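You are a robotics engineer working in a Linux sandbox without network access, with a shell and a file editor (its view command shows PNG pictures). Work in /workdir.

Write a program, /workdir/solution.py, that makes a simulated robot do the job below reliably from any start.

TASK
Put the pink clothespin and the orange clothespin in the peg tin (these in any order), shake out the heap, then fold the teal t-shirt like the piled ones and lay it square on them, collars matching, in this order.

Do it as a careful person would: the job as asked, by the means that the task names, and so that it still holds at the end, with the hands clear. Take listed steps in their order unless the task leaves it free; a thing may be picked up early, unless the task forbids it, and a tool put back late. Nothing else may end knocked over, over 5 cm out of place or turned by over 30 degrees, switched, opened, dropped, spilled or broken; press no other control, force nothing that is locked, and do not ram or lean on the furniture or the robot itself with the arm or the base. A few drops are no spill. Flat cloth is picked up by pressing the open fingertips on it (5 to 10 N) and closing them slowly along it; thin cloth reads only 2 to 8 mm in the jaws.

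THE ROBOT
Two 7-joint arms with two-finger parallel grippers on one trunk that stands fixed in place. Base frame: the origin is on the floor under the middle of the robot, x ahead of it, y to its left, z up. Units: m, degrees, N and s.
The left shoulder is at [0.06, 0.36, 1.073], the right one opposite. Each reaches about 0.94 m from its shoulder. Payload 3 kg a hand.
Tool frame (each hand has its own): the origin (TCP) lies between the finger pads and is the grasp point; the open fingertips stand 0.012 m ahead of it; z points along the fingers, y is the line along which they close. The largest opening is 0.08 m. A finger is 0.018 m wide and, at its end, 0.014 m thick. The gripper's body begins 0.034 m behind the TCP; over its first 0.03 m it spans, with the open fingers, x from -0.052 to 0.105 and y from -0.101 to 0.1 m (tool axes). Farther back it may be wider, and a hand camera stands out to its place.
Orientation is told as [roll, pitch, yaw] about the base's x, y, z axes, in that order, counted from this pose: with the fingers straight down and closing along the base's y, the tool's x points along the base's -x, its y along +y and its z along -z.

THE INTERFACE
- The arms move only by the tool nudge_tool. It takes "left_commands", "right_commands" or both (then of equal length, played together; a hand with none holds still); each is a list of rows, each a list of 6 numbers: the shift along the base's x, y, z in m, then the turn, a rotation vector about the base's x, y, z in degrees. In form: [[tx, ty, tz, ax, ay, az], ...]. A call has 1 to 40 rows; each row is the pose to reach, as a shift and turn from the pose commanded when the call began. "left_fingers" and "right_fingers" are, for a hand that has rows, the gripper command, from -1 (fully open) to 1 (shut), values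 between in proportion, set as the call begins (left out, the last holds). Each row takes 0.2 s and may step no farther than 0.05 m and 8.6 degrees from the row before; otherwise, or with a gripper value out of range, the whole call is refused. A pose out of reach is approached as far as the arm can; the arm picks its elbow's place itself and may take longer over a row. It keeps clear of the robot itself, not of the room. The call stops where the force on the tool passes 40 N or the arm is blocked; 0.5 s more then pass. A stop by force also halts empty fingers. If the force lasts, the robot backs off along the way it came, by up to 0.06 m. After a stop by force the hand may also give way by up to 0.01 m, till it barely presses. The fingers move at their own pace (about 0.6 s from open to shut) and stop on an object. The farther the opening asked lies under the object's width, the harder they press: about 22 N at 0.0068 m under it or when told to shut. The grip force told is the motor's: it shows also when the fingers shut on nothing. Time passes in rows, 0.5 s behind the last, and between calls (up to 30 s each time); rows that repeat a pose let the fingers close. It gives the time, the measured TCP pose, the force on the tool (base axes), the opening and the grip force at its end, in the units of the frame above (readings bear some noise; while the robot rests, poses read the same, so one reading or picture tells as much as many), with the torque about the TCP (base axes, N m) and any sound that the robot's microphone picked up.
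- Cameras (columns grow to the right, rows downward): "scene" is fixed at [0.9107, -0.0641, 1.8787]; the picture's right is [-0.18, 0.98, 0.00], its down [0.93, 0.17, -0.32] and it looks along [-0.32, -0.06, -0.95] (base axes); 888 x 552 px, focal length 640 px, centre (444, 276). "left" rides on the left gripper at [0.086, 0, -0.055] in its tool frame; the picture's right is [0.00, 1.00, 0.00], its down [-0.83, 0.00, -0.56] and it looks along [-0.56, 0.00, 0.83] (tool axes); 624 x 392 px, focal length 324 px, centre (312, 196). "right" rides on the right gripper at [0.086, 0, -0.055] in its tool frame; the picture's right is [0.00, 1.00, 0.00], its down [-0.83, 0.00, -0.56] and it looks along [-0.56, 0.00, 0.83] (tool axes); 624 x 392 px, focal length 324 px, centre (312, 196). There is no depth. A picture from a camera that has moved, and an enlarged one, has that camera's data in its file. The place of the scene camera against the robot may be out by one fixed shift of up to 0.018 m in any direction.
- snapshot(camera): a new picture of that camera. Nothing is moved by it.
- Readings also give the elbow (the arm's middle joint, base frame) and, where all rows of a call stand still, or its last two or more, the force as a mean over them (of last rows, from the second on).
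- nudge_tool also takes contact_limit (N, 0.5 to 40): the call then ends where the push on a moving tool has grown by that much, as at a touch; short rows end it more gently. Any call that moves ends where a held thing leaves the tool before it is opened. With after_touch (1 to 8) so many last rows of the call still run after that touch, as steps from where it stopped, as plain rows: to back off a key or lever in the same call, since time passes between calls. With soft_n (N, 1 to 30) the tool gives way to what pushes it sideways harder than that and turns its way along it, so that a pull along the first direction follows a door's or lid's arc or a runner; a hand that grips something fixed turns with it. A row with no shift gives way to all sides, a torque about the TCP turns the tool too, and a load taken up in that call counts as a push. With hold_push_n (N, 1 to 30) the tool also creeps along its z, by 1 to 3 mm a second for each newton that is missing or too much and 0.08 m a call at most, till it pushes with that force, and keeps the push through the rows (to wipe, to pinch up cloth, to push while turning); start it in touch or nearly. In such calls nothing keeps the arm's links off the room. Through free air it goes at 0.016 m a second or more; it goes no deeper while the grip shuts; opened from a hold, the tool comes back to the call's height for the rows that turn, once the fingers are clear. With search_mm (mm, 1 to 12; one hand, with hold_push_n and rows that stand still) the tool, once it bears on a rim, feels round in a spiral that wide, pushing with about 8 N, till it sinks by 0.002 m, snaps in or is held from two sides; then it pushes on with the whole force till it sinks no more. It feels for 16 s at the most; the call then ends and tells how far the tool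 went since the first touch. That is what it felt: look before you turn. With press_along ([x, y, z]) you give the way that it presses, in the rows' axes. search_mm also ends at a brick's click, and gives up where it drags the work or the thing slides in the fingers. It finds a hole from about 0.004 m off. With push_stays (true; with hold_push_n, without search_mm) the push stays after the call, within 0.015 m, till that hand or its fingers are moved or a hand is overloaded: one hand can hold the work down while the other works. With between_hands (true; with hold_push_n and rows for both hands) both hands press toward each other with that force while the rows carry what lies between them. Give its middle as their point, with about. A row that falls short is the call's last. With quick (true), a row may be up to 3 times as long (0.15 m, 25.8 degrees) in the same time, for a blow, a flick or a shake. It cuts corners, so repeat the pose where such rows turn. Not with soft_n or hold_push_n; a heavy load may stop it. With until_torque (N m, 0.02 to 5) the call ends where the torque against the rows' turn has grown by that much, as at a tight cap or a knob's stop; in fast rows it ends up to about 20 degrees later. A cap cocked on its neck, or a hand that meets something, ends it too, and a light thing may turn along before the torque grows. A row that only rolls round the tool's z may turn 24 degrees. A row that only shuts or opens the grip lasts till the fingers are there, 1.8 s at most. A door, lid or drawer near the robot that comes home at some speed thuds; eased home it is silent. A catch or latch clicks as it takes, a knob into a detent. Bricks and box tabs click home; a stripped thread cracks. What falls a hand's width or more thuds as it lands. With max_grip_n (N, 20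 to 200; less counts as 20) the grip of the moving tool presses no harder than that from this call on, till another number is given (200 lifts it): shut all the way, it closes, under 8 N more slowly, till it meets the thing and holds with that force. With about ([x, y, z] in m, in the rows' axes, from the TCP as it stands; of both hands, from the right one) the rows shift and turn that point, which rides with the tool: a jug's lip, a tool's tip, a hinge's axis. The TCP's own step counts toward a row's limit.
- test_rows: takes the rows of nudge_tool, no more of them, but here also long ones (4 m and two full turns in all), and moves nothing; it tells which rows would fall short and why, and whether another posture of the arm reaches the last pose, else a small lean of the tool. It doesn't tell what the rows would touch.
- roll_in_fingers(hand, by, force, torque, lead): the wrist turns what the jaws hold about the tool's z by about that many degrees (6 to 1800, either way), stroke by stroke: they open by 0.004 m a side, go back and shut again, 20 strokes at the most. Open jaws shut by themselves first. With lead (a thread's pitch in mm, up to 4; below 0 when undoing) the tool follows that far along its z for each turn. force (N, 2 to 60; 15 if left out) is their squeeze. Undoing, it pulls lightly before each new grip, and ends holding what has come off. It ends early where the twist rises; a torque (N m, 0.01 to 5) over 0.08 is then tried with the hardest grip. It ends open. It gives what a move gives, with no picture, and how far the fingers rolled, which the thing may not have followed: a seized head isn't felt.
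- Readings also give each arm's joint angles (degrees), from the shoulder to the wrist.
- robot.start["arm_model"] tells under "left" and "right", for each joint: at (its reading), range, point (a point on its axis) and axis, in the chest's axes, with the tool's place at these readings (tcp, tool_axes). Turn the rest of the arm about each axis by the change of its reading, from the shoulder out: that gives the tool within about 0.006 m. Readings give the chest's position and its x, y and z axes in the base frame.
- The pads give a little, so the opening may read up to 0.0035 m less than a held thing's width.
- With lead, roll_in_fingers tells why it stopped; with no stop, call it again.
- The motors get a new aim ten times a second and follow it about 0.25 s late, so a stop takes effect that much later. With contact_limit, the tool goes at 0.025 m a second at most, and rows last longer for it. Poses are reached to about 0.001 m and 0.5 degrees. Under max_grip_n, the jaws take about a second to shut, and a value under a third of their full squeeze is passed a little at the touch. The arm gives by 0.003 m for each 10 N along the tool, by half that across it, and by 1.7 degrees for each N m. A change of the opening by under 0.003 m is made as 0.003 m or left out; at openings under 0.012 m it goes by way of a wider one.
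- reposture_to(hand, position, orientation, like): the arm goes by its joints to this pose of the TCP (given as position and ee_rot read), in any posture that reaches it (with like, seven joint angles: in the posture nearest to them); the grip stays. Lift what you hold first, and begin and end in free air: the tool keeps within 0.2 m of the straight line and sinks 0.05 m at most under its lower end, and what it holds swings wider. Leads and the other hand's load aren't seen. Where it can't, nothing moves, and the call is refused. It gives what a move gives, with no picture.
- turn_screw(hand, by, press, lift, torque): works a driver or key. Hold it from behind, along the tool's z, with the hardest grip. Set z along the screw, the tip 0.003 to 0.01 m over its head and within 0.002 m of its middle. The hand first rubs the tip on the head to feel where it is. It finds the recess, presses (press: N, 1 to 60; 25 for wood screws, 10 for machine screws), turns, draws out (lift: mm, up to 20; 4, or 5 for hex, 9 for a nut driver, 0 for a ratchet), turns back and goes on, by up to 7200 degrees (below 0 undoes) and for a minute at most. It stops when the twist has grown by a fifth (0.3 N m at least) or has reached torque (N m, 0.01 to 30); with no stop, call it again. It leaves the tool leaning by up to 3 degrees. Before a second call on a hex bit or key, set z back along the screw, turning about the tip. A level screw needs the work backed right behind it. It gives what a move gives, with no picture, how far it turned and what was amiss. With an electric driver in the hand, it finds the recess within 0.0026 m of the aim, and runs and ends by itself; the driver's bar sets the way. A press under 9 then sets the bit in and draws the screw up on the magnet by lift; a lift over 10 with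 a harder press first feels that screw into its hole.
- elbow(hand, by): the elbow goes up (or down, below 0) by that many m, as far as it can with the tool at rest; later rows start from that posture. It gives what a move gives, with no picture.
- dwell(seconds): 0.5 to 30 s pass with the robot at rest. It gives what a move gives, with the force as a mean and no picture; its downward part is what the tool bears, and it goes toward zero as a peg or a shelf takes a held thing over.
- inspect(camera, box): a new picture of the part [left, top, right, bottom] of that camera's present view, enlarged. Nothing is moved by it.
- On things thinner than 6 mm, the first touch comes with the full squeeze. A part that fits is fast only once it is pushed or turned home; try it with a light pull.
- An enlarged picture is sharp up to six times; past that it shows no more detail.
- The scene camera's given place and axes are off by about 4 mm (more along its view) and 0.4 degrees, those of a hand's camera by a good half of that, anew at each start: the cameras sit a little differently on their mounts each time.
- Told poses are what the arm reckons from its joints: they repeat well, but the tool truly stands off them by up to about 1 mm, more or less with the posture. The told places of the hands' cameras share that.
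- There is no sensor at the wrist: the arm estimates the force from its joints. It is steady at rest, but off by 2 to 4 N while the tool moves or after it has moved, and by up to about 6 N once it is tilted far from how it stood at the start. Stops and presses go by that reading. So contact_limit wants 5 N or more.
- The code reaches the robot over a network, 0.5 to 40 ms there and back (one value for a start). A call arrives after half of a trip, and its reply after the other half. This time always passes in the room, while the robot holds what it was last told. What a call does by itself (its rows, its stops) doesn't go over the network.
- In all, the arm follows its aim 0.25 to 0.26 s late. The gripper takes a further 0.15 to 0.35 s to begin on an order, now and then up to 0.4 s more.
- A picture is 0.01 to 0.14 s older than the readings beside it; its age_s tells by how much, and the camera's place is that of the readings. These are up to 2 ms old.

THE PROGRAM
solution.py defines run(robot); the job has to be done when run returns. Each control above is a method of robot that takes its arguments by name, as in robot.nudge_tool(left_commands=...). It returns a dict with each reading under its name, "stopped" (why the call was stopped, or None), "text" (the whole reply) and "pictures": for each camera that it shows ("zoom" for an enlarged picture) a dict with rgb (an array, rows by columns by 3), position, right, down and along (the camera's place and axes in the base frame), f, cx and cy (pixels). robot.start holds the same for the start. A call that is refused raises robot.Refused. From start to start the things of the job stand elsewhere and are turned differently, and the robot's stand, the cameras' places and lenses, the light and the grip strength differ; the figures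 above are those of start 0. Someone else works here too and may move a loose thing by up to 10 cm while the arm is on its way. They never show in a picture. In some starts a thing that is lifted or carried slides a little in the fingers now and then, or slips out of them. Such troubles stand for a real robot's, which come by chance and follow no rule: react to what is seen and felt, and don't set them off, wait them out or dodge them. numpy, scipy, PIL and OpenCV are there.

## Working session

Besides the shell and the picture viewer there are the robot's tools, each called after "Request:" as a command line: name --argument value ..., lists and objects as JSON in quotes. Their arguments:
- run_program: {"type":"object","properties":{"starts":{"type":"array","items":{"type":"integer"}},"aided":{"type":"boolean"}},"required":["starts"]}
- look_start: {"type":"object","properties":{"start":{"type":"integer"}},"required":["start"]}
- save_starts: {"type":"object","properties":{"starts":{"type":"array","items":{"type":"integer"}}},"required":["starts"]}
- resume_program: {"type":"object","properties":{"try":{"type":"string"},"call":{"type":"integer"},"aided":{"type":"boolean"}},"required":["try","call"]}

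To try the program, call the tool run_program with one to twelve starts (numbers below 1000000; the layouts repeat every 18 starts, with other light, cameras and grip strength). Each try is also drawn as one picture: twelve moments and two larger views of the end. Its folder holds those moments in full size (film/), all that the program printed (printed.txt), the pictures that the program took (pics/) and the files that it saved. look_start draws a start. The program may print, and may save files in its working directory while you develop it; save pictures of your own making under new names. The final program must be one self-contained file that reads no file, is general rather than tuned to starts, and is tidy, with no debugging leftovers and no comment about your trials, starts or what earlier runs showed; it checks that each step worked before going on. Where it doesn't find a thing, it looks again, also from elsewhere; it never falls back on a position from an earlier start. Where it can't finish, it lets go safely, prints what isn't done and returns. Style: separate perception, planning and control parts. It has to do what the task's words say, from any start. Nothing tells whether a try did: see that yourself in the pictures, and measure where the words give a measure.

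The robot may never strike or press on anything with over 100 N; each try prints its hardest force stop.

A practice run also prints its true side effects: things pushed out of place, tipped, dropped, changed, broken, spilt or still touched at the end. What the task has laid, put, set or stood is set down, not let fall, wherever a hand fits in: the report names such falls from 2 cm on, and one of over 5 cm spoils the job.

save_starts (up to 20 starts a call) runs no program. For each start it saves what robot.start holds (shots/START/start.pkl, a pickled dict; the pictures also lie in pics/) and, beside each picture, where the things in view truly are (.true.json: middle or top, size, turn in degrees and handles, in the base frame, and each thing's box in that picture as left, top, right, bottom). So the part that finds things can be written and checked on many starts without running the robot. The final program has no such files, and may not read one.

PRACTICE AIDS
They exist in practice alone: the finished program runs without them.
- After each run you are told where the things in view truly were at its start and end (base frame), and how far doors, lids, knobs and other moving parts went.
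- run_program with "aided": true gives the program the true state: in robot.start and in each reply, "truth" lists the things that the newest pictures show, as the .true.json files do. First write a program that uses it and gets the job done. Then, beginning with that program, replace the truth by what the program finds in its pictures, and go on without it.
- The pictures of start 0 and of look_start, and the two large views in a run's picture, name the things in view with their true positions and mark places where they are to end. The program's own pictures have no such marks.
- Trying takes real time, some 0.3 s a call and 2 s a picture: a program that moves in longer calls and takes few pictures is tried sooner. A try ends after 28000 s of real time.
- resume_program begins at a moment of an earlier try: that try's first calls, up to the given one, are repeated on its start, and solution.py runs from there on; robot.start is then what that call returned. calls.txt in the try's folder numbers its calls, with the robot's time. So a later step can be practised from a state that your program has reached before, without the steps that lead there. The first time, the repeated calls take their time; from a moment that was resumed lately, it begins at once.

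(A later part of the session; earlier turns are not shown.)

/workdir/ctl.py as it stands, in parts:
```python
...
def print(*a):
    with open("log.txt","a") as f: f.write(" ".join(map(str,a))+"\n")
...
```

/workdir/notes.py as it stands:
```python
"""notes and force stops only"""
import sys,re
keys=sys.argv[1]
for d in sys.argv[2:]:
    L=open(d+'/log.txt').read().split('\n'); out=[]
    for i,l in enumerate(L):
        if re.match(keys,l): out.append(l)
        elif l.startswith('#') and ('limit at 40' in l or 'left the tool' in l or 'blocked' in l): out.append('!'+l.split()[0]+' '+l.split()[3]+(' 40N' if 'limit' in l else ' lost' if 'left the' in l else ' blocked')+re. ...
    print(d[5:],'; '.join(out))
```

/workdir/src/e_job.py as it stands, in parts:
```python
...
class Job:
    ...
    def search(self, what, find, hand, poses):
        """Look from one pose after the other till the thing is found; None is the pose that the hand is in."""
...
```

```bash
cd /workdir && for s in 027_start11 026_start3 025_start9; do echo == $s; grep -B6 -A3 'slide_pile.*limit at 40' runs/$s/log.txt | cut -c1-190; done; python notes.py 'SLID|PILE' runs/027_* | cut -c1-420
```

```text
== 027_start11
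#182 [313.3s rt4445] slide_pile:874 bring_pile:889 stop=None
     l [0.6444, -0.2167, 0.7719] [11.3, -4.8, -131.4] F [0.0, 1.4, -1.9] gap 0.0031 q [35.8, 72.6, 15.5, 51.0, -13.3, 46.4, -83.5]
     r [0.4802, -0.4854, 0.7703] [-0.1, -5.9, 49.3] F [0.1, -0.4, 0.4] gap 0.0797 q [-14.4, 21.7, 0.9, 146.8, 29.1, 10.0, -91.6]
#183 [315.0s rt4471] slide_pile:875 bring_pile:889 stop=None
     l [0.6423, -0.2225, 0.7724] [11.4, -4.5, -131.2] F [8.6, 12.2, -0.3] gap 0.0029 q [36.7, 73.4, 15.2, 49.3, -13.5, 47.2, -82.8]
     r [0.4836, -0.4791, 0.77] [-0.2, -5.6, 49.3] F [-7.4, -13.6, 0.1] gap 0.0797 q [-13.1, 21.9, 0.5, 146.6, 28.6, 9.9, -90.0]
#184 [318.5s rt4547] slide_pile:876 bring_pile:889 stop=stopped in row 15 (right hand): the force on the tool passed its limit at 40 N (the readings are from after the stop); the commanded p
     l [0.6001, -0.2618, 0.7703] [11.0, -4.2, -90.9] F [0.9, -1.0, -2.1] gap 0.0031 q [48.3, 74.3, 3.4, 45.8, -11.3, 50.0, -35.1]
     r [0.6499, -0.5615, 0.7749] [-0.1, -5.2, 89.1] F [0.8, -3.5, 0.5] gap 0.0797 q [-20.0, 39.7, 0.5, 107.7, 8.2, 34.4, -115.5]
SLID [-0.16, 11.0] row 15 (right  0.7703 0.7749
== 026_start3
#176 [291.4s rt3504] slide_pile:793 run:1017 stop=None
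     l [0.6517, -0.2117, 0.7715] [11.0, -4.9, -133.0] F [0.4, 0.1, -0.3] gap 0.0034 q [33.3, 74.6, 20.2, 48.2, -18.1, 48.6, -84.6]
     r [0.4792, -0.4764, 0.7711] [0.2, -6.0, 47.0] F [-1.3, -0.4, -0.7] gap 0.0798 q [-16.7, 21.2, 3.7, 147.8, 26.1, 9.1, -86.0]
#177 [293.1s rt3561] slide_pile:794 run:1017 stop=None
     l [0.6495, -0.218, 0.7731] [11.1, -4.6, -132.8] F [7.1, 10.1, 3.6] gap 0.0034 q [34.3, 75.5, 19.9, 46.3, -18.2, 49.5, -84.0]
     r [0.4832, -0.4689, 0.7712] [0.2, -5.8, 47.3] F [-10.4, -11.2, 1.0] gap 0.0798 q [-15.0, 21.3, 3.1, 147.5, 25.3, 9.3, -84.4]
#178 [295.8s rt3665] slide_pile:795 run:1017 stop=stopped in row 12 (right hand): the force on the tool passed its limit at 40 N (the readings are from after the stop); the commanded pose is
     l [0.6217, -0.2409, 0.7719] [10.9, -4.4, -105.7] F [-0.5, 2.8, 0.6] gap 0.0034 q [41.1, 72.7, 11.9, 49.8, -17.2, 47.1, -51.2]
     r [0.5933, -0.5417, 0.7719] [0.0, -5.2, 74.9] F [-2.2, -1.0, 0.3] gap 0.0798 q [-20.7, 33.0, 1.6, 122.1, 10.0, 25.7, -103.4]
SLID [-0.16, 11.0] row 12 (right  0.7719 0.7719
== 025_start9
#188 [322.5s rt3674] slide_pile:793 bring_pile:804 stop=None
     l [0.6495, -0.2132, 0.7706] [11.0, -5.0, -131.9] F [1.4, 2.0, -0.3] gap 0.0045 q [40.7, 72.6, 5.5, 49.4, -0.4, 47.0, -89.3]
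     r [0.4812, -0.4815, 0.7719] [0.3, -6.0, 48.5] F [1.6, -0.4, -1.2] gap 0.0801 q [-2.4, 22.0, -8.7, 145.5, 41.3, 13.0, -99.2]
#189 [324.2s rt3727] slide_pile:794 bring_pile:804 stop=None
     l [0.6469, -0.2201, 0.7715] [11.1, -4.8, -131.8] F [8.8, 9.5, -0.2] gap 0.0042 q [41.4, 73.8, 5.3, 47.1, -0.8, 48.0, -88.5]
     r [0.4856, -0.4738, 0.7719] [0.3, -5.8, 48.2] F [-8.3, -11.7, 1.5] gap 0.0801 q [-1.1, 22.2, -8.9, 145.2, 40.7, 13.0, -97.2]
#190 [327.1s rt3833] slide_pile:795 bring_pile:804 stop=stopped in row 12 (right hand): the force on the tool passed its limit at 40 N (the readings are from after the stop); the commanded p
     l [0.6063, -0.2406, 0.7707] [10.9, -4.6, -103.3] F [1.5, 2.5, -0.9] gap 0.0042 q [50.0, 68.5, -3.3, 57.1, 0.5, 42.9, -54.1]
     r [0.5896, -0.541, 0.7751] [0.2, -5.7, 76.9] F [-2.0, -3.2, 2.2] gap 0.0801 q [-8.3, 32.9, -10.1, 121.9, 24.0, 28.3, -115.2]
SLID [-0.16, 11.0] row 12 (right  0.7707 0.7751
027_start1 SLID [-0.15, 11.0] None 0.7701 0.7683; PILE [0.0211, -0.0096] 5.8263; SLID [-0.16, 12.0] None 0.7755 0.7702; PILE [0.0056, 0.0177] 8.1301; SLID [-0.16, 12.0] None 0.7747 0.7703; PILE [0.007, 0.0148] 8.1301; SLID [-0.16, 12.0] None 0.7735 0.7699; PILE [0.0064, 0.011] 6.2156; !#115 pinch:920 40Nr; SLID [-0.15, 11.0] None 0.7687 0.7721; PILE [-0.025, -0.0087] 1.2863
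027_start10 SLID [-0.15, 11.0] None 0.7735 0.7706; PILE [0.041, -0.0101] 9.8939; SLID [-0.16, 12.0] None 0.7735 0.7682; PILE [0.0113, 0.0075] 5.4403; !#125 pinch:920 40Nr; !#188 stretch:939 lostl; SLID [-0.15, 11.0] None 0.7701 0.7719
027_start11 SLID [-0.16, 11.0] None 0.7735 0.7703; PILE [0.0395, -0.0134] 9.0903; SLID [-0.16, 12.0] None 0.7748 0.7695; PILE [0.0065, 0.0004] 4.2142; !#99 pinch:920 40Nr; !#184 slide_pile:876 40Nr; SLID [-0.16, 11.0] row 15 (right  0.7703 0.7749; PILE [-0.0248, -0.0149] -4.7751
027_start12 SLID [-0.155, 11.0] None 0.7733 0.7706; PILE [0.0472, -0.0065] 10.9228; SLID [-0.13, 11.0] None 0.7746 0.7704; PILE [0.0148, -0.0022] 3.5763; SLID [-0.16, 12.0] None 0.7724 0.7695; PILE [0.015, -0.0008] 3.5035; !#176 stretch:939 lostl; SLID [-0.16, 13.0] None 0.77 0.7718
027_start15 SLID [-0.15, 11.0] None 0.7737 0.7711; PILE [0.0355, -0.0114] 9.0771; SLID [-0.16, 12.0] None 0.7734 0.7696; PILE [0.0057, 0.0088] 5.7106; SLID [-0.15, 11.0] None 0.7705 0.7725; PILE [-0.0116, 0.0006] 2.0192
027_start16 SLID [-0.15, 11.0] None 0.7751 0.7701; PILE [0.0406, -0.0099] 9.52; SLID [-0.16, 12.0] None 0.7743 0.7692; PILE [0.0128, 0.0108] 5.5275; SLID [-0.15, 11.0] None 0.7698 0.7714; PILE [-0.0133, -0.0027] -0.3689
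027_start17 SLID [-0.155, 11.0] None 0.7734 0.7702; PILE [0.0359, -0.0105] 8.8264; SLID [-0.16, 12.0] None 0.7746 0.7694; PILE [0.0067, 0.0073] 4.7636; !#113 pinch:920 40Nr; SLID [-0.155, 11.0] None 0.7739 0.7716; PILE [-0.0084, 0.0014] 1.3194
027_start2 SLID [-0.15, 11.0] None 0.7738 0.7712; PILE [0.0358, -0.0122] 8.7462; SLID [-0.16, 12.0] None 0.7741 0.7686; PILE [0.0076, 0.0098] 5.7106; !#111 pinch:920 40Nr; SLID [-0.15, 11.0] None 0.771 0.7708; PILE [0.0106, -0.0034] 3.0532
027_start5 SLID [-0.155, 11.0] None 0.773 0.7698; PILE [0.0407, -0.0103] 10.0975; SLID [-0.16, 12.0] None 0.7743 0.7691; PILE [0.0107, 0.004] 4.6001; SLID [-0.155, 11.0] None 0.7708 0.7732; PILE [-0.0091, -0.0036] 1.1452
027_start6 SLID [-0.13, 11.0] None 0.7744 0.7704; PILE [0.0404, -0.0119] 7.5614; SLID [-0.16, 12.0] None 0.7751 0.769; PILE [0.0148, 0.0095] 5.1944; !#128 stretch:939 lostr; SLID [-0.155, 11.0] None 0.7699 0.7717
027_start7 SLID [-0.135, 11.0] None 0.7734 0.771; PILE [0.0359, -0.015] 8.9726; SLID [-0.16, 12.0] None 0.7723 0.77; PILE [0.0147, -0.0079] 4.3987; SLID [-0.16, 13.0] None 0.7664 0.7658; PILE [-0.0251, 0.0014] 3.221
027_start9 SLID [-0.125, 11.0] None 0.7725 0.7702; PILE [0.0335, -0.017] 6.254; SLID [-0.135, 11.0] None 0.7671 0.7729; PILE [-0.0249, -0.0008] 1.8199
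```

```bash
cd /workdir && python - <<'EOF'
import re,glob,json
for run in sorted(glob.glob('runs/027_*')):
    L=open(run+'/log.txt').read().split('\n')
    k=[i for i,l in enumerate(L) if l.startswith('TAIL')][0]
    j=[i for i,l in enumerate(L) if 'pinch:920' in l and i>k][0]
    k2=[i for i,l in enumerate(L) if l.startswith('LOBE')][0]
    j2=[i for i,l in enumerate(L) if 'pinch:920' in l and i>k2][0]
    g=lambda l:(json.loads(re.search(r'\[.*?\]',l).group(0))[2], re.search(r'F (\[.*?\])',l).group(1), re.search(r'gap ([\d.]+)',l).group(1))
    print(run[9:],'tail',g(L[j-1]),'STOP' if 'limit' in L[j] else '    ',g(L[j+2]),' lobe',g(L[j2-2]))
EOF
```

```text
start1 tail (0.7627, '[-3.6, -2.1, 8.4]', '0.0547') STOP (0.7628, '[-0.6, 1.8, 1.6]', '0.016')  lobe (0.7687, '[1.3, 0.1, 7.6]', '0.0452')
start10 tail (0.7621, '[-4.3, -2.1, 8.5]', '0.055') STOP (0.7622, '[-3.1, -0.3, 0.9]', '0.0045')  lobe (0.7654, '[-1.7, 0.1, 6.6]', '0.0452')
start11 tail (0.7621, '[-1.8, -1.3, 5.8]', '0.0547') STOP (0.7622, '[0.2, -0.4, 0.3]', '0.007')  lobe (0.7654, '[-2.4, -2.2, 7.4]', '0.0444')
start12 tail (0.7667, '[0.8, -3.8, 8.7]', '0.055')      (0.767, '[1.1, 0.2, 5.7]', '0.004')  lobe (0.7688, '[1.3, -1.3, 5.2]', '0.045')
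start15 tail (0.765, '[-3.3, -1.5, 7.2]', '0.0549')      (0.7645, '[-3.1, -2.6, 8.4]', '0.0041')  lobe (0.7685, '[-1.0, 0.7, 4.8]', '0.0452')
start16 tail (0.7641, '[0.1, 0.9, 8.3]', '0.0548')      (0.7641, '[-0.4, 0.7, 8.2]', '0.0072')  lobe (0.7732, '[-2.5, 0.6, 4.5]', '0.0449')
start17 tail (0.7624, '[-0.2, -1.3, 7.2]', '0.055') STOP (0.7626, '[-2.0, -3.0, 3.8]', '0.0483')  lobe (0.7682, '[-1.4, -2.3, 7.2]', '0.0447')
start2 tail (0.7635, '[-1.0, -1.8, 10.3]', '0.0551') STOP (0.7626, '[-0.4, -0.8, 0.4]', '0.0046')  lobe (0.7658, '[-0.8, 0.2, 4.8]', '0.0452')
start5 tail (0.7647, '[-1.4, -2.0, 6.1]', '0.0552')      (0.7645, '[1.3, 0.5, 4.8]', '0.0081')  lobe (0.7651, '[0.4, 0.3, 7.3]', '0.045')
start6 tail (0.7632, '[-1.7, 0.5, 7.5]', '0.0547')      (0.7632, '[-0.3, 1.5, 8.0]', '0.007')  lobe (0.7661, '[-1.5, 0.7, 7.1]', '0.0446')
start7 tail (0.7646, '[-1.4, -0.7, 7.9]', '0.0553')      (0.765, '[-1.4, 0.0, 8.7]', '0.0047')  lobe (0.7664, '[-0.4, 0.1, 6.0]', '0.045')
start9 tail (0.7628, '[-1.5, -2.4, 8.3]', '0.0543')      (0.7619, '[-4.1, -3.0, 7.9]', '0.0036')  lobe (0.7661, '[0.3, 0.6, 6.5]', '0.0451')
```

```bash
cd /workdir && cp -r src old/src027 && cat b.sh && wc -l src/* && cat src/a_head.py
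```

```text
cd /workdir; cat src/a_head.py src/b_see.py src/c_plan.py src/d_control.py src/e_job.py src/var.py src/dbg.py > solution.py; python -m pyflakes solution.py 2>/dev/null | head
   88 src/a_head.py
  319 src/b_see.py
  150 src/c_plan.py
  128 src/d_control.py
   33 src/dbg.py
  462 src/e_job.py
    0 src/var.py
   66 src/x1.py
   18 src/x2.py
 1264 total
"""Put two clothespins in the peg tin, shake out a t-shirt, fold it and lay it on the pile.

Lengths are in metres, angles in degrees, and places in the robot's base frame.
"""
from dataclasses import dataclass

import cv2
import numpy as np
from scipy import ndimage, optimize, stats
from scipy.spatial.transform import Rotation

LEFT, RIGHT = "left", "right"
HANDS = (LEFT, RIGHT)
SHOULDER = {LEFT: np.array([0.06, 0.36]), RIGHT: np.array([0.06, -0.36])}
TABLE = 0.75                # height of the table top
PILE_TOP = TABLE + 0.039
PILE_LENGTH, PILE_WIDTH = 0.372, 0.286
TIN_RIM = TABLE + 0.035
FINGERTIP = 0.012           # the fingertips stand this far ahead of the tool's origin
ONE_PLY, TWO_PLIES, FOUR_PLIES = 0.001, 0.0032, 0.0059      # the least that the jaws read on pinched cloth


class Trouble(Exception):
    """A step did not turn out as it should."""


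# ---------------------------------------------------------------------------------------------
# Geometry
# ---------------------------------------------------------------------------------------------

FINGERS_DOWN = np.diag([-1.0, 1.0, -1.0])


def heading(angle):
    """Unit vector in the table's plane."""
    return np.array([np.cos(np.radians(angle)), np.sin(np.radians(angle))])


def bearing(vector):
    return float(np.degrees(np.arctan2(vector[1], vector[0])))


def nearest_turn(angle, wanted, period=360.0):
    """The angle, moved by whole periods to lie nearest to the wanted one."""
    return wanted + (angle - wanted + period / 2) % period - period / 2


def at(xy, z):
    return np.array([xy[0], xy[1], z], float)


def tool(yaw=0.0, lean=0.0, towards=None):
    """Fingers down and turned by yaw, their tips then swung by lean towards a bearing."""
    x, y = heading(yaw if towards is None else towards)
    swing = Rotation.from_rotvec(lean * np.array([y, -x, 0.0]), degrees=True)
    return (swing * Rotation.from_euler("z", yaw, degrees=True)).as_matrix() @ FINGERS_DOWN


@dataclass
class Place:
    """A point of the table's plane with a direction: ahead along it, and left across it."""
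    centre: np.ndarray
    angle: float

    def point(self, ahead, left=0.0):
        return (self.centre + np.multiply.outer(ahead, heading(self.angle))
                + np.multiply.outer(left, heading(self.angle + 90)))

    def local(self, points):
        offset = np.asarray(points) - self.centre
        return np.stack([offset @ heading(self.angle), offset @ heading(self.angle + 90)], -1)

    def near(self, other, distance, turn):
        return np.linalg.norm(self.centre - other.centre) < distance and abs(self.angle - other.angle) < turn


@dataclass
class Box(Place):
    """A rectangle about a place, its length running ahead."""
    length: float
    width: float

    def step_to(self, point):
        """The shortest step from the rectangle to a point beside it."""
        half = np.array([self.length, self.width]) / 2
        return point - self.point(*np.clip(self.local(point), -half, half))
```

```bash
cd /workdir && cat src/c_plan.py src/d_control.py
```

```text
# ---------------------------------------------------------------------------------------------
# Planning
# ---------------------------------------------------------------------------------------------

SHOULDER_HEIGHT, WRIST_REACH = 1.073, 0.715
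TURNED_PILE = Place(np.array([0.658, -0.44]), -45.0)    # where both hands reach along the pile's side
TURNING_SPOT = Place(TURNED_PILE.point(-0.046), -45.0)  # nearer, so that the pile can be clasped for a turn
COLLAR_HALF = 0.336                                     # from the neck to the fold across the waist
SIDE_FOLD = 0.128                                       # from the middle of the shirt to the folds along it
DEEPER_PINCH = 0.011                                    # the collar end is held this much farther in than the fold end
NEAR_POSTURE, FAR_POSTURE = [35, 20, 0, 115, -15, 35, 45], [-3, 55, 30, 65, -35, 45, -150]
PARKED = {LEFT: ((0.5, 0.36, 1.2), tool()), RIGHT: ((0.5, -0.40, 1.2), tool())}
PARKED_POSTURE = [0, -10, 0, 115, 0, 70, 0]

# Ways of both hands, as (x, z): for the shirt held by one side, and for the doubled shirt held by its fold.
FLING = [(0.53, 1.36), (0.67, 1.36), (0.80, 1.36), (0.84, 1.33), (0.82, 1.20), (0.78, 1.07), (0.74, 0.95)]
SWING = [(0.70, 1.19), (0.56, 1.19), (0.66, 1.19), (0.77, 1.19), (0.85, 1.18), (0.86, 1.12), (0.83, 1.04), (0.79, 0.97)]

# The way over the pile: left of its middle, height over it, and how far the shirt has come from hanging to lying.
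TO_AND_FRO = [(0.057, 0.50, 0), (-0.01, 0.43, 0), (-0.079, 0.36, 0), (-0.155, 0.305, 0), (-0.145, 0.28, 0),
              (0.096, 0.05, 1), (0.121, 0.032, 1)]


def reaches(hand, position, rotation, spare=0.004):
    """Whether the wrist of this pose lies within the stretch of the arm."""
    along = rotation[:, 2]
    flange = position - 0.207 * along - at(SHOULDER[hand], SHOULDER_HEIGHT)
    aside = flange - along * (flange @ along)
    return np.linalg.norm(flange - 0.088 * aside / np.linalg.norm(aside)) <= WRIST_REACH - spare


def radius(hand, point):
    return float(np.linalg.norm(np.asarray(point)[:2] - SHOULDER[hand]))


def out_of_reach(hand, points):
    """Which points of the plane the hand cannot pinch at."""
    return (np.linalg.norm(points - SHOULDER[hand], axis=-1) > 0.84) | (points[..., 0] < TABLE_FROM[0] + 0.01)


def leaning(hand, position, yaw, lean):
    """A pose whose fingers lean away from the shoulder."""
    return np.asarray(position, float), tool(yaw, lean, bearing(np.asarray(position)[:2] - SHOULDER[hand]))


def reaching(hand, position, yaw, least=0, spare=0.026):
    """A pose that leans no more than it takes to reach the position."""
    poses = [leaning(hand, position, yaw, lean) for lean in range(least, 76, 2)]
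    return next((pose for pose in poses if reaches(hand, *pose, spare)), poses[-1])


def swinging(hand, position, yaw):
    """A pose that leaves the elbow bent, so that the arm can pass through it fast."""
    lean = 50 + 100 * (radius(hand, position) - 0.7) + 100 * max(position[2] - 1.45, -0.35)
    return leaning(hand, position, yaw, float(np.clip(lean, 15, 85)))


def pinching(hand, spot, yaw, least=0):
    """The rotation that sets both fingertips level on a spot."""
    outwards = np.sign(heading(yaw) @ (spot[:2] - SHOULDER[hand]))
    for lean in range(least, 41, 3):
        rotation = tool(yaw, outwards * lean)
        if reaches(hand, spot - FINGERTIP * rotation[:, 2], rotation, 0.009 if lean < 24 else 0.004):
            return rotation
    raise Trouble("the cloth lies out of reach")


def ground(point, pile, margin=0.025):
    """The height of what lies under a point: the table, or the pile."""
    return PILE_TOP if np.linalg.norm(pile.step_to(point)) <= margin else TABLE


def relay_spot(heap, tin):
    """A free spot of the table that both hands reach."""
    room = np.minimum(-signed_distance(heap), np.linalg.norm(GRID - tin.centre, axis=-1) - 0.08)
    reached = np.all([np.linalg.norm(GRID - SHOULDER[hand], axis=-1) < 0.76 for hand in HANDS], 0)
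    room[~reached | (GRID[..., 0] < TABLE_FROM[0] + 0.055) | (GRID[..., 1] < -0.16)] = -1
    return GRID[np.unravel_index(room.argmax(), room.shape)]


def tin_berth(tin, taken):
    """Where to lay a pin across the tin, away from those that lie in it."""
    berths = [tin.point(side * 0.021) for side in (1, -1)]
    berth = max(berths, key=lambda spot: min((np.linalg.norm(spot - other) for other in taken), default=0))
    return Place(berth, nearest_turn(tin.angle + 90, 0, 180))


def pile_clasp(pile, ahead, lean, clearance, above=0.0):
    """Poses that set the fingertips against the pile's long sides, the left ones shut and the right ones spread."""
    height, side = TABLE + 0.02 + above, PILE_WIDTH / 2 + 0.007 + clearance
    slant = 5 * heading(pile.angle - 90) + lean * heading(pile.angle)
    return {LEFT: (at(pile.point(ahead, side), height), tool(pile.angle - 90, np.linalg.norm(slant), bearing(slant))),
            RIGHT: (at(pile.point(-0.11, -side), height), tool(pile.angle + 90, 6))}


def clasp_in_reach(start, goal):
    """Where along the pile, and with what lean, the left hand can clasp it and still reach in both places."""
    choices = ([(ahead, 11) for ahead in np.arange(-0.10, -0.157, -0.005)] + [(-0.16, lean) for lean in range(11, 21)]
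               + [(-0.168, 20)])
    return next((choice for choice in choices
                 if all(reaches(LEFT, *pile_clasp(pile, *choice, 0.0)[LEFT]) for pile in (start, goal))), choices[-1])


def pile_slide(start, goal, held):
    """The ways of the hands that slide the pile from one place to another."""
    pivot, ways = (-0.15, 0.16), {hand: [] for hand in held}
    for share in np.linspace(0, 1, 6 + int(abs(goal.angle - start.angle) / 4.5)):
        pile = Place(np.zeros(2), start.angle + share * (goal.angle - start.angle))
        pile.centre = (1 - share) * start.point(*pivot) + share * goal.point(*pivot) - pile.point(*pivot)
        turn = Rotation.from_euler("z", pile.angle - start.angle, degrees=True).as_matrix()
        for hand, (position, rotation) in held.items():
            ways[hand].append((at(pile.point(*start.local(position[:2])), position[2]), turn @ rotation))
    return ways


def both(stages):
    """Stages, each with a pose for both hands, as the ways of the hands."""
    return {hand: [stage[hand] for stage in stages] for hand in HANDS}


def side_hold(x, z, left, right, rise=0.0):
    """Both hands abreast, with a side of the shirt stretched between them."""
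    return {LEFT: swinging(LEFT, (x, left, z), -90), RIGHT: swinging(RIGHT, (x, right, z + rise), 90)}


def waist_line(neck, hem):
    """The line along which the shirt is folded across, so that its hem ends just short of its shoulders."""
    axis = float(np.median([neck.angle, hem.angle + 2, 88]))
    return Place(neck.centre - COLLAR_HALF * heading(axis), axis - 90)


def line_hold(line, z, span, yaws, rise=0.0):
    """The left hand at the start of a line and the right one a span ahead, their yaws counted from it."""
    return {LEFT: reaching(LEFT, at(line.centre, z), line.angle + yaws[LEFT], 18),
            RIGHT: reaching(RIGHT, at(line.point(span), z + rise), line.angle + yaws[RIGHT], 12)}


def doubled_swing(middle, span, yaws):
    """The stages that draw the doubled shirt back and swing it out over the table, its fold across the way."""
    return [{hand: swinging(hand, (x, middle + side * span / 2, z), yaws[hand] - 90) for hand, side in zip(HANDS, (1, -1))}
            for x, z in SWING]


def to_and_fro(pile, span, yaws):
    """The stages that lay the hanging shirt on the pile: out to the right and back, so that both sides go under."""
    askew = np.degrees(np.arcsin(DEEPER_PINCH / span))
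    return [line_hold(Place(pile.point(-0.178, left), pile.angle - share * askew), PILE_TOP + height, span, yaws,
                      -(1 - share) * DEEPER_PINCH) for left, height, share in TO_AND_FRO]
# ---------------------------------------------------------------------------------------------
# Control
# ---------------------------------------------------------------------------------------------

class Arms:
    """Moves the hands through poses (position, rotation) and keeps the newest readings."""

    MAX_ROWS = 40
    MAX_STEP, MAX_TURN = 0.048, 8.2

    def __init__(self, robot):
        self.robot = robot
        self.reading = robot.start
        self.aim = {hand: self.pose(hand) for hand in HANDS}

    def position(self, hand):
        return np.array(self.reading[hand + "_position"])

    def pose(self, hand):
        turn = Rotation.from_euler("xyz", self.reading[hand + "_ee_rot"], degrees=True)
        return self.position(hand), turn.as_matrix() @ FINGERS_DOWN

    def gap(self, hand):
        return self.reading[hand + "_finger_gap"]

    def push(self, hand):
        """The force with which the fingertips bear on something."""
        return abs(float(np.array(self.reading[hand + "_wrist_force"]) @ self.pose(hand)[1][:, 2]))

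    def spread(self):
        return float(np.linalg.norm(self.position(LEFT) - self.position(RIGHT)))

    def picture(self, camera):
        return self.robot.snapshot(camera=camera)["pictures"][camera]

    def move(self, ways, gaps=None, step=None, rest=0, **options):
        """Go through each hand's poses together; None keeps a position or a rotation.

        Gives the reason why the robot stopped on the way, or None.
        """
        rows = self._rows(ways, step, 3 if options.get("quick") else 1)
        rows += rows[-1:] * rest
        for hand, gap in (gaps or {}).items():
            options[hand + "_fingers"] = float(np.clip(1 - gap / 0.04, -1, 1))
        for first in range(0, len(rows), self.MAX_ROWS):
            part = rows[first:first + self.MAX_ROWS]
            commands = {hand + "_commands": [self._command(hand, row[hand]) for row in part] for hand in ways}
            try:
                self.reading = self.robot.nudge_tool(**commands, **options)
            except self.robot.Refused as refusal:
                return f"refused: {refusal}"
            for hand in ways:
                missed = np.linalg.norm(part[-1][hand][0] - self.position(hand)) > 0.006
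                gave_way = missed or self.reading["stopped"] or "hold_push_n" in options
                self.aim[hand] = self.pose(hand) if gave_way else part[-1][hand]
            if self.reading["stopped"]:
                break
        return self.reading["stopped"]

    def travel(self, ways, gaps=None, **options):
        """A move that is meant to run to its end."""
        stopped = self.move(ways, gaps, **options)
        if stopped:
            raise Trouble(f"a move was stopped ({stopped})")

    def stay(self, hands, rows=1, gaps=None, **options):
        return self.move({hand: [(None, None)] for hand in hands}, gaps, rest=rows - 1, **options)

    def press(self, hand, force, rows=7):
        """Creep along the fingers till they bear on something."""
        for _ in range(4):
            self.stay([hand], rows, hold_push_n=force)
            if self.push(hand) > force / 2:
                return
        raise Trouble("the fingertips met nothing")

    def set_gap(self, hands, gap, **options):
        self.stay(hands, 2, dict.fromkeys(hands, gap), **options)

    def holds_pin(self, hand):
        return 0.008 < self.gap(hand) < 0.024

    def holds_cloth(self, hand, thickness=ONE_PLY):
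        return thickness <= self.gap(hand) < 0.018

    def reposture(self, hand, pose, joints):
        """Go to a pose in the posture nearest to these joint angles; where that is refused, from nearer by."""
        position, rotation = np.asarray(pose[0], float), pose[1]
        orientation = Rotation.from_matrix(rotation @ FINGERS_DOWN).as_euler("xyz", degrees=True)
        for _ in range(3):
            try:
                self.reading = self.robot.reposture_to(hand=hand, position=position.tolist(),
                                                       orientation=orientation.tolist(), like=joints)
            except self.robot.Refused:
                note('REFUSED', hand)
                self.travel({hand: [((self.aim[hand][0] + position) / 2, None)]})
            else:
                self.aim[hand] = self.pose(hand)
                return
        self.travel({hand: [pose]})

    def _rows(self, ways, step, pace):
        rows, now = [], dict(self.aim)
        step = step or self.MAX_STEP * pace
        for goals in zip(*ways.values()):
            legs, count = {}, 1
            for hand, (position, rotation) in zip(ways, goals):
                start, turned = now[hand]
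                position = start if position is None else np.asarray(position, float)
                rotation = turned if rotation is None else rotation
                turn = Rotation.from_matrix(rotation @ turned.T).as_rotvec(degrees=True)
                legs[hand] = start, turned, position - start, turn
                count = max(count, np.linalg.norm(position - start) / step,
                            np.linalg.norm(turn) / (self.MAX_TURN * pace))
                now[hand] = position, rotation
            count = int(np.ceil(count - 1e-6))
            for share in np.arange(1, count + 1) / count:
                rows.append({hand: (start + share * shift,
                                    Rotation.from_rotvec(share * turn, degrees=True).as_matrix() @ turned)
                             for hand, (start, turned, shift, turn) in legs.items()})
        return rows

    def _command(self, hand, pose):
        start, turned = self.aim[hand]
        turn = Rotation.from_matrix(pose[1] @ turned.T).as_rotvec(degrees=True)
        return np.r_[pose[0] - start, turn].tolist()
```

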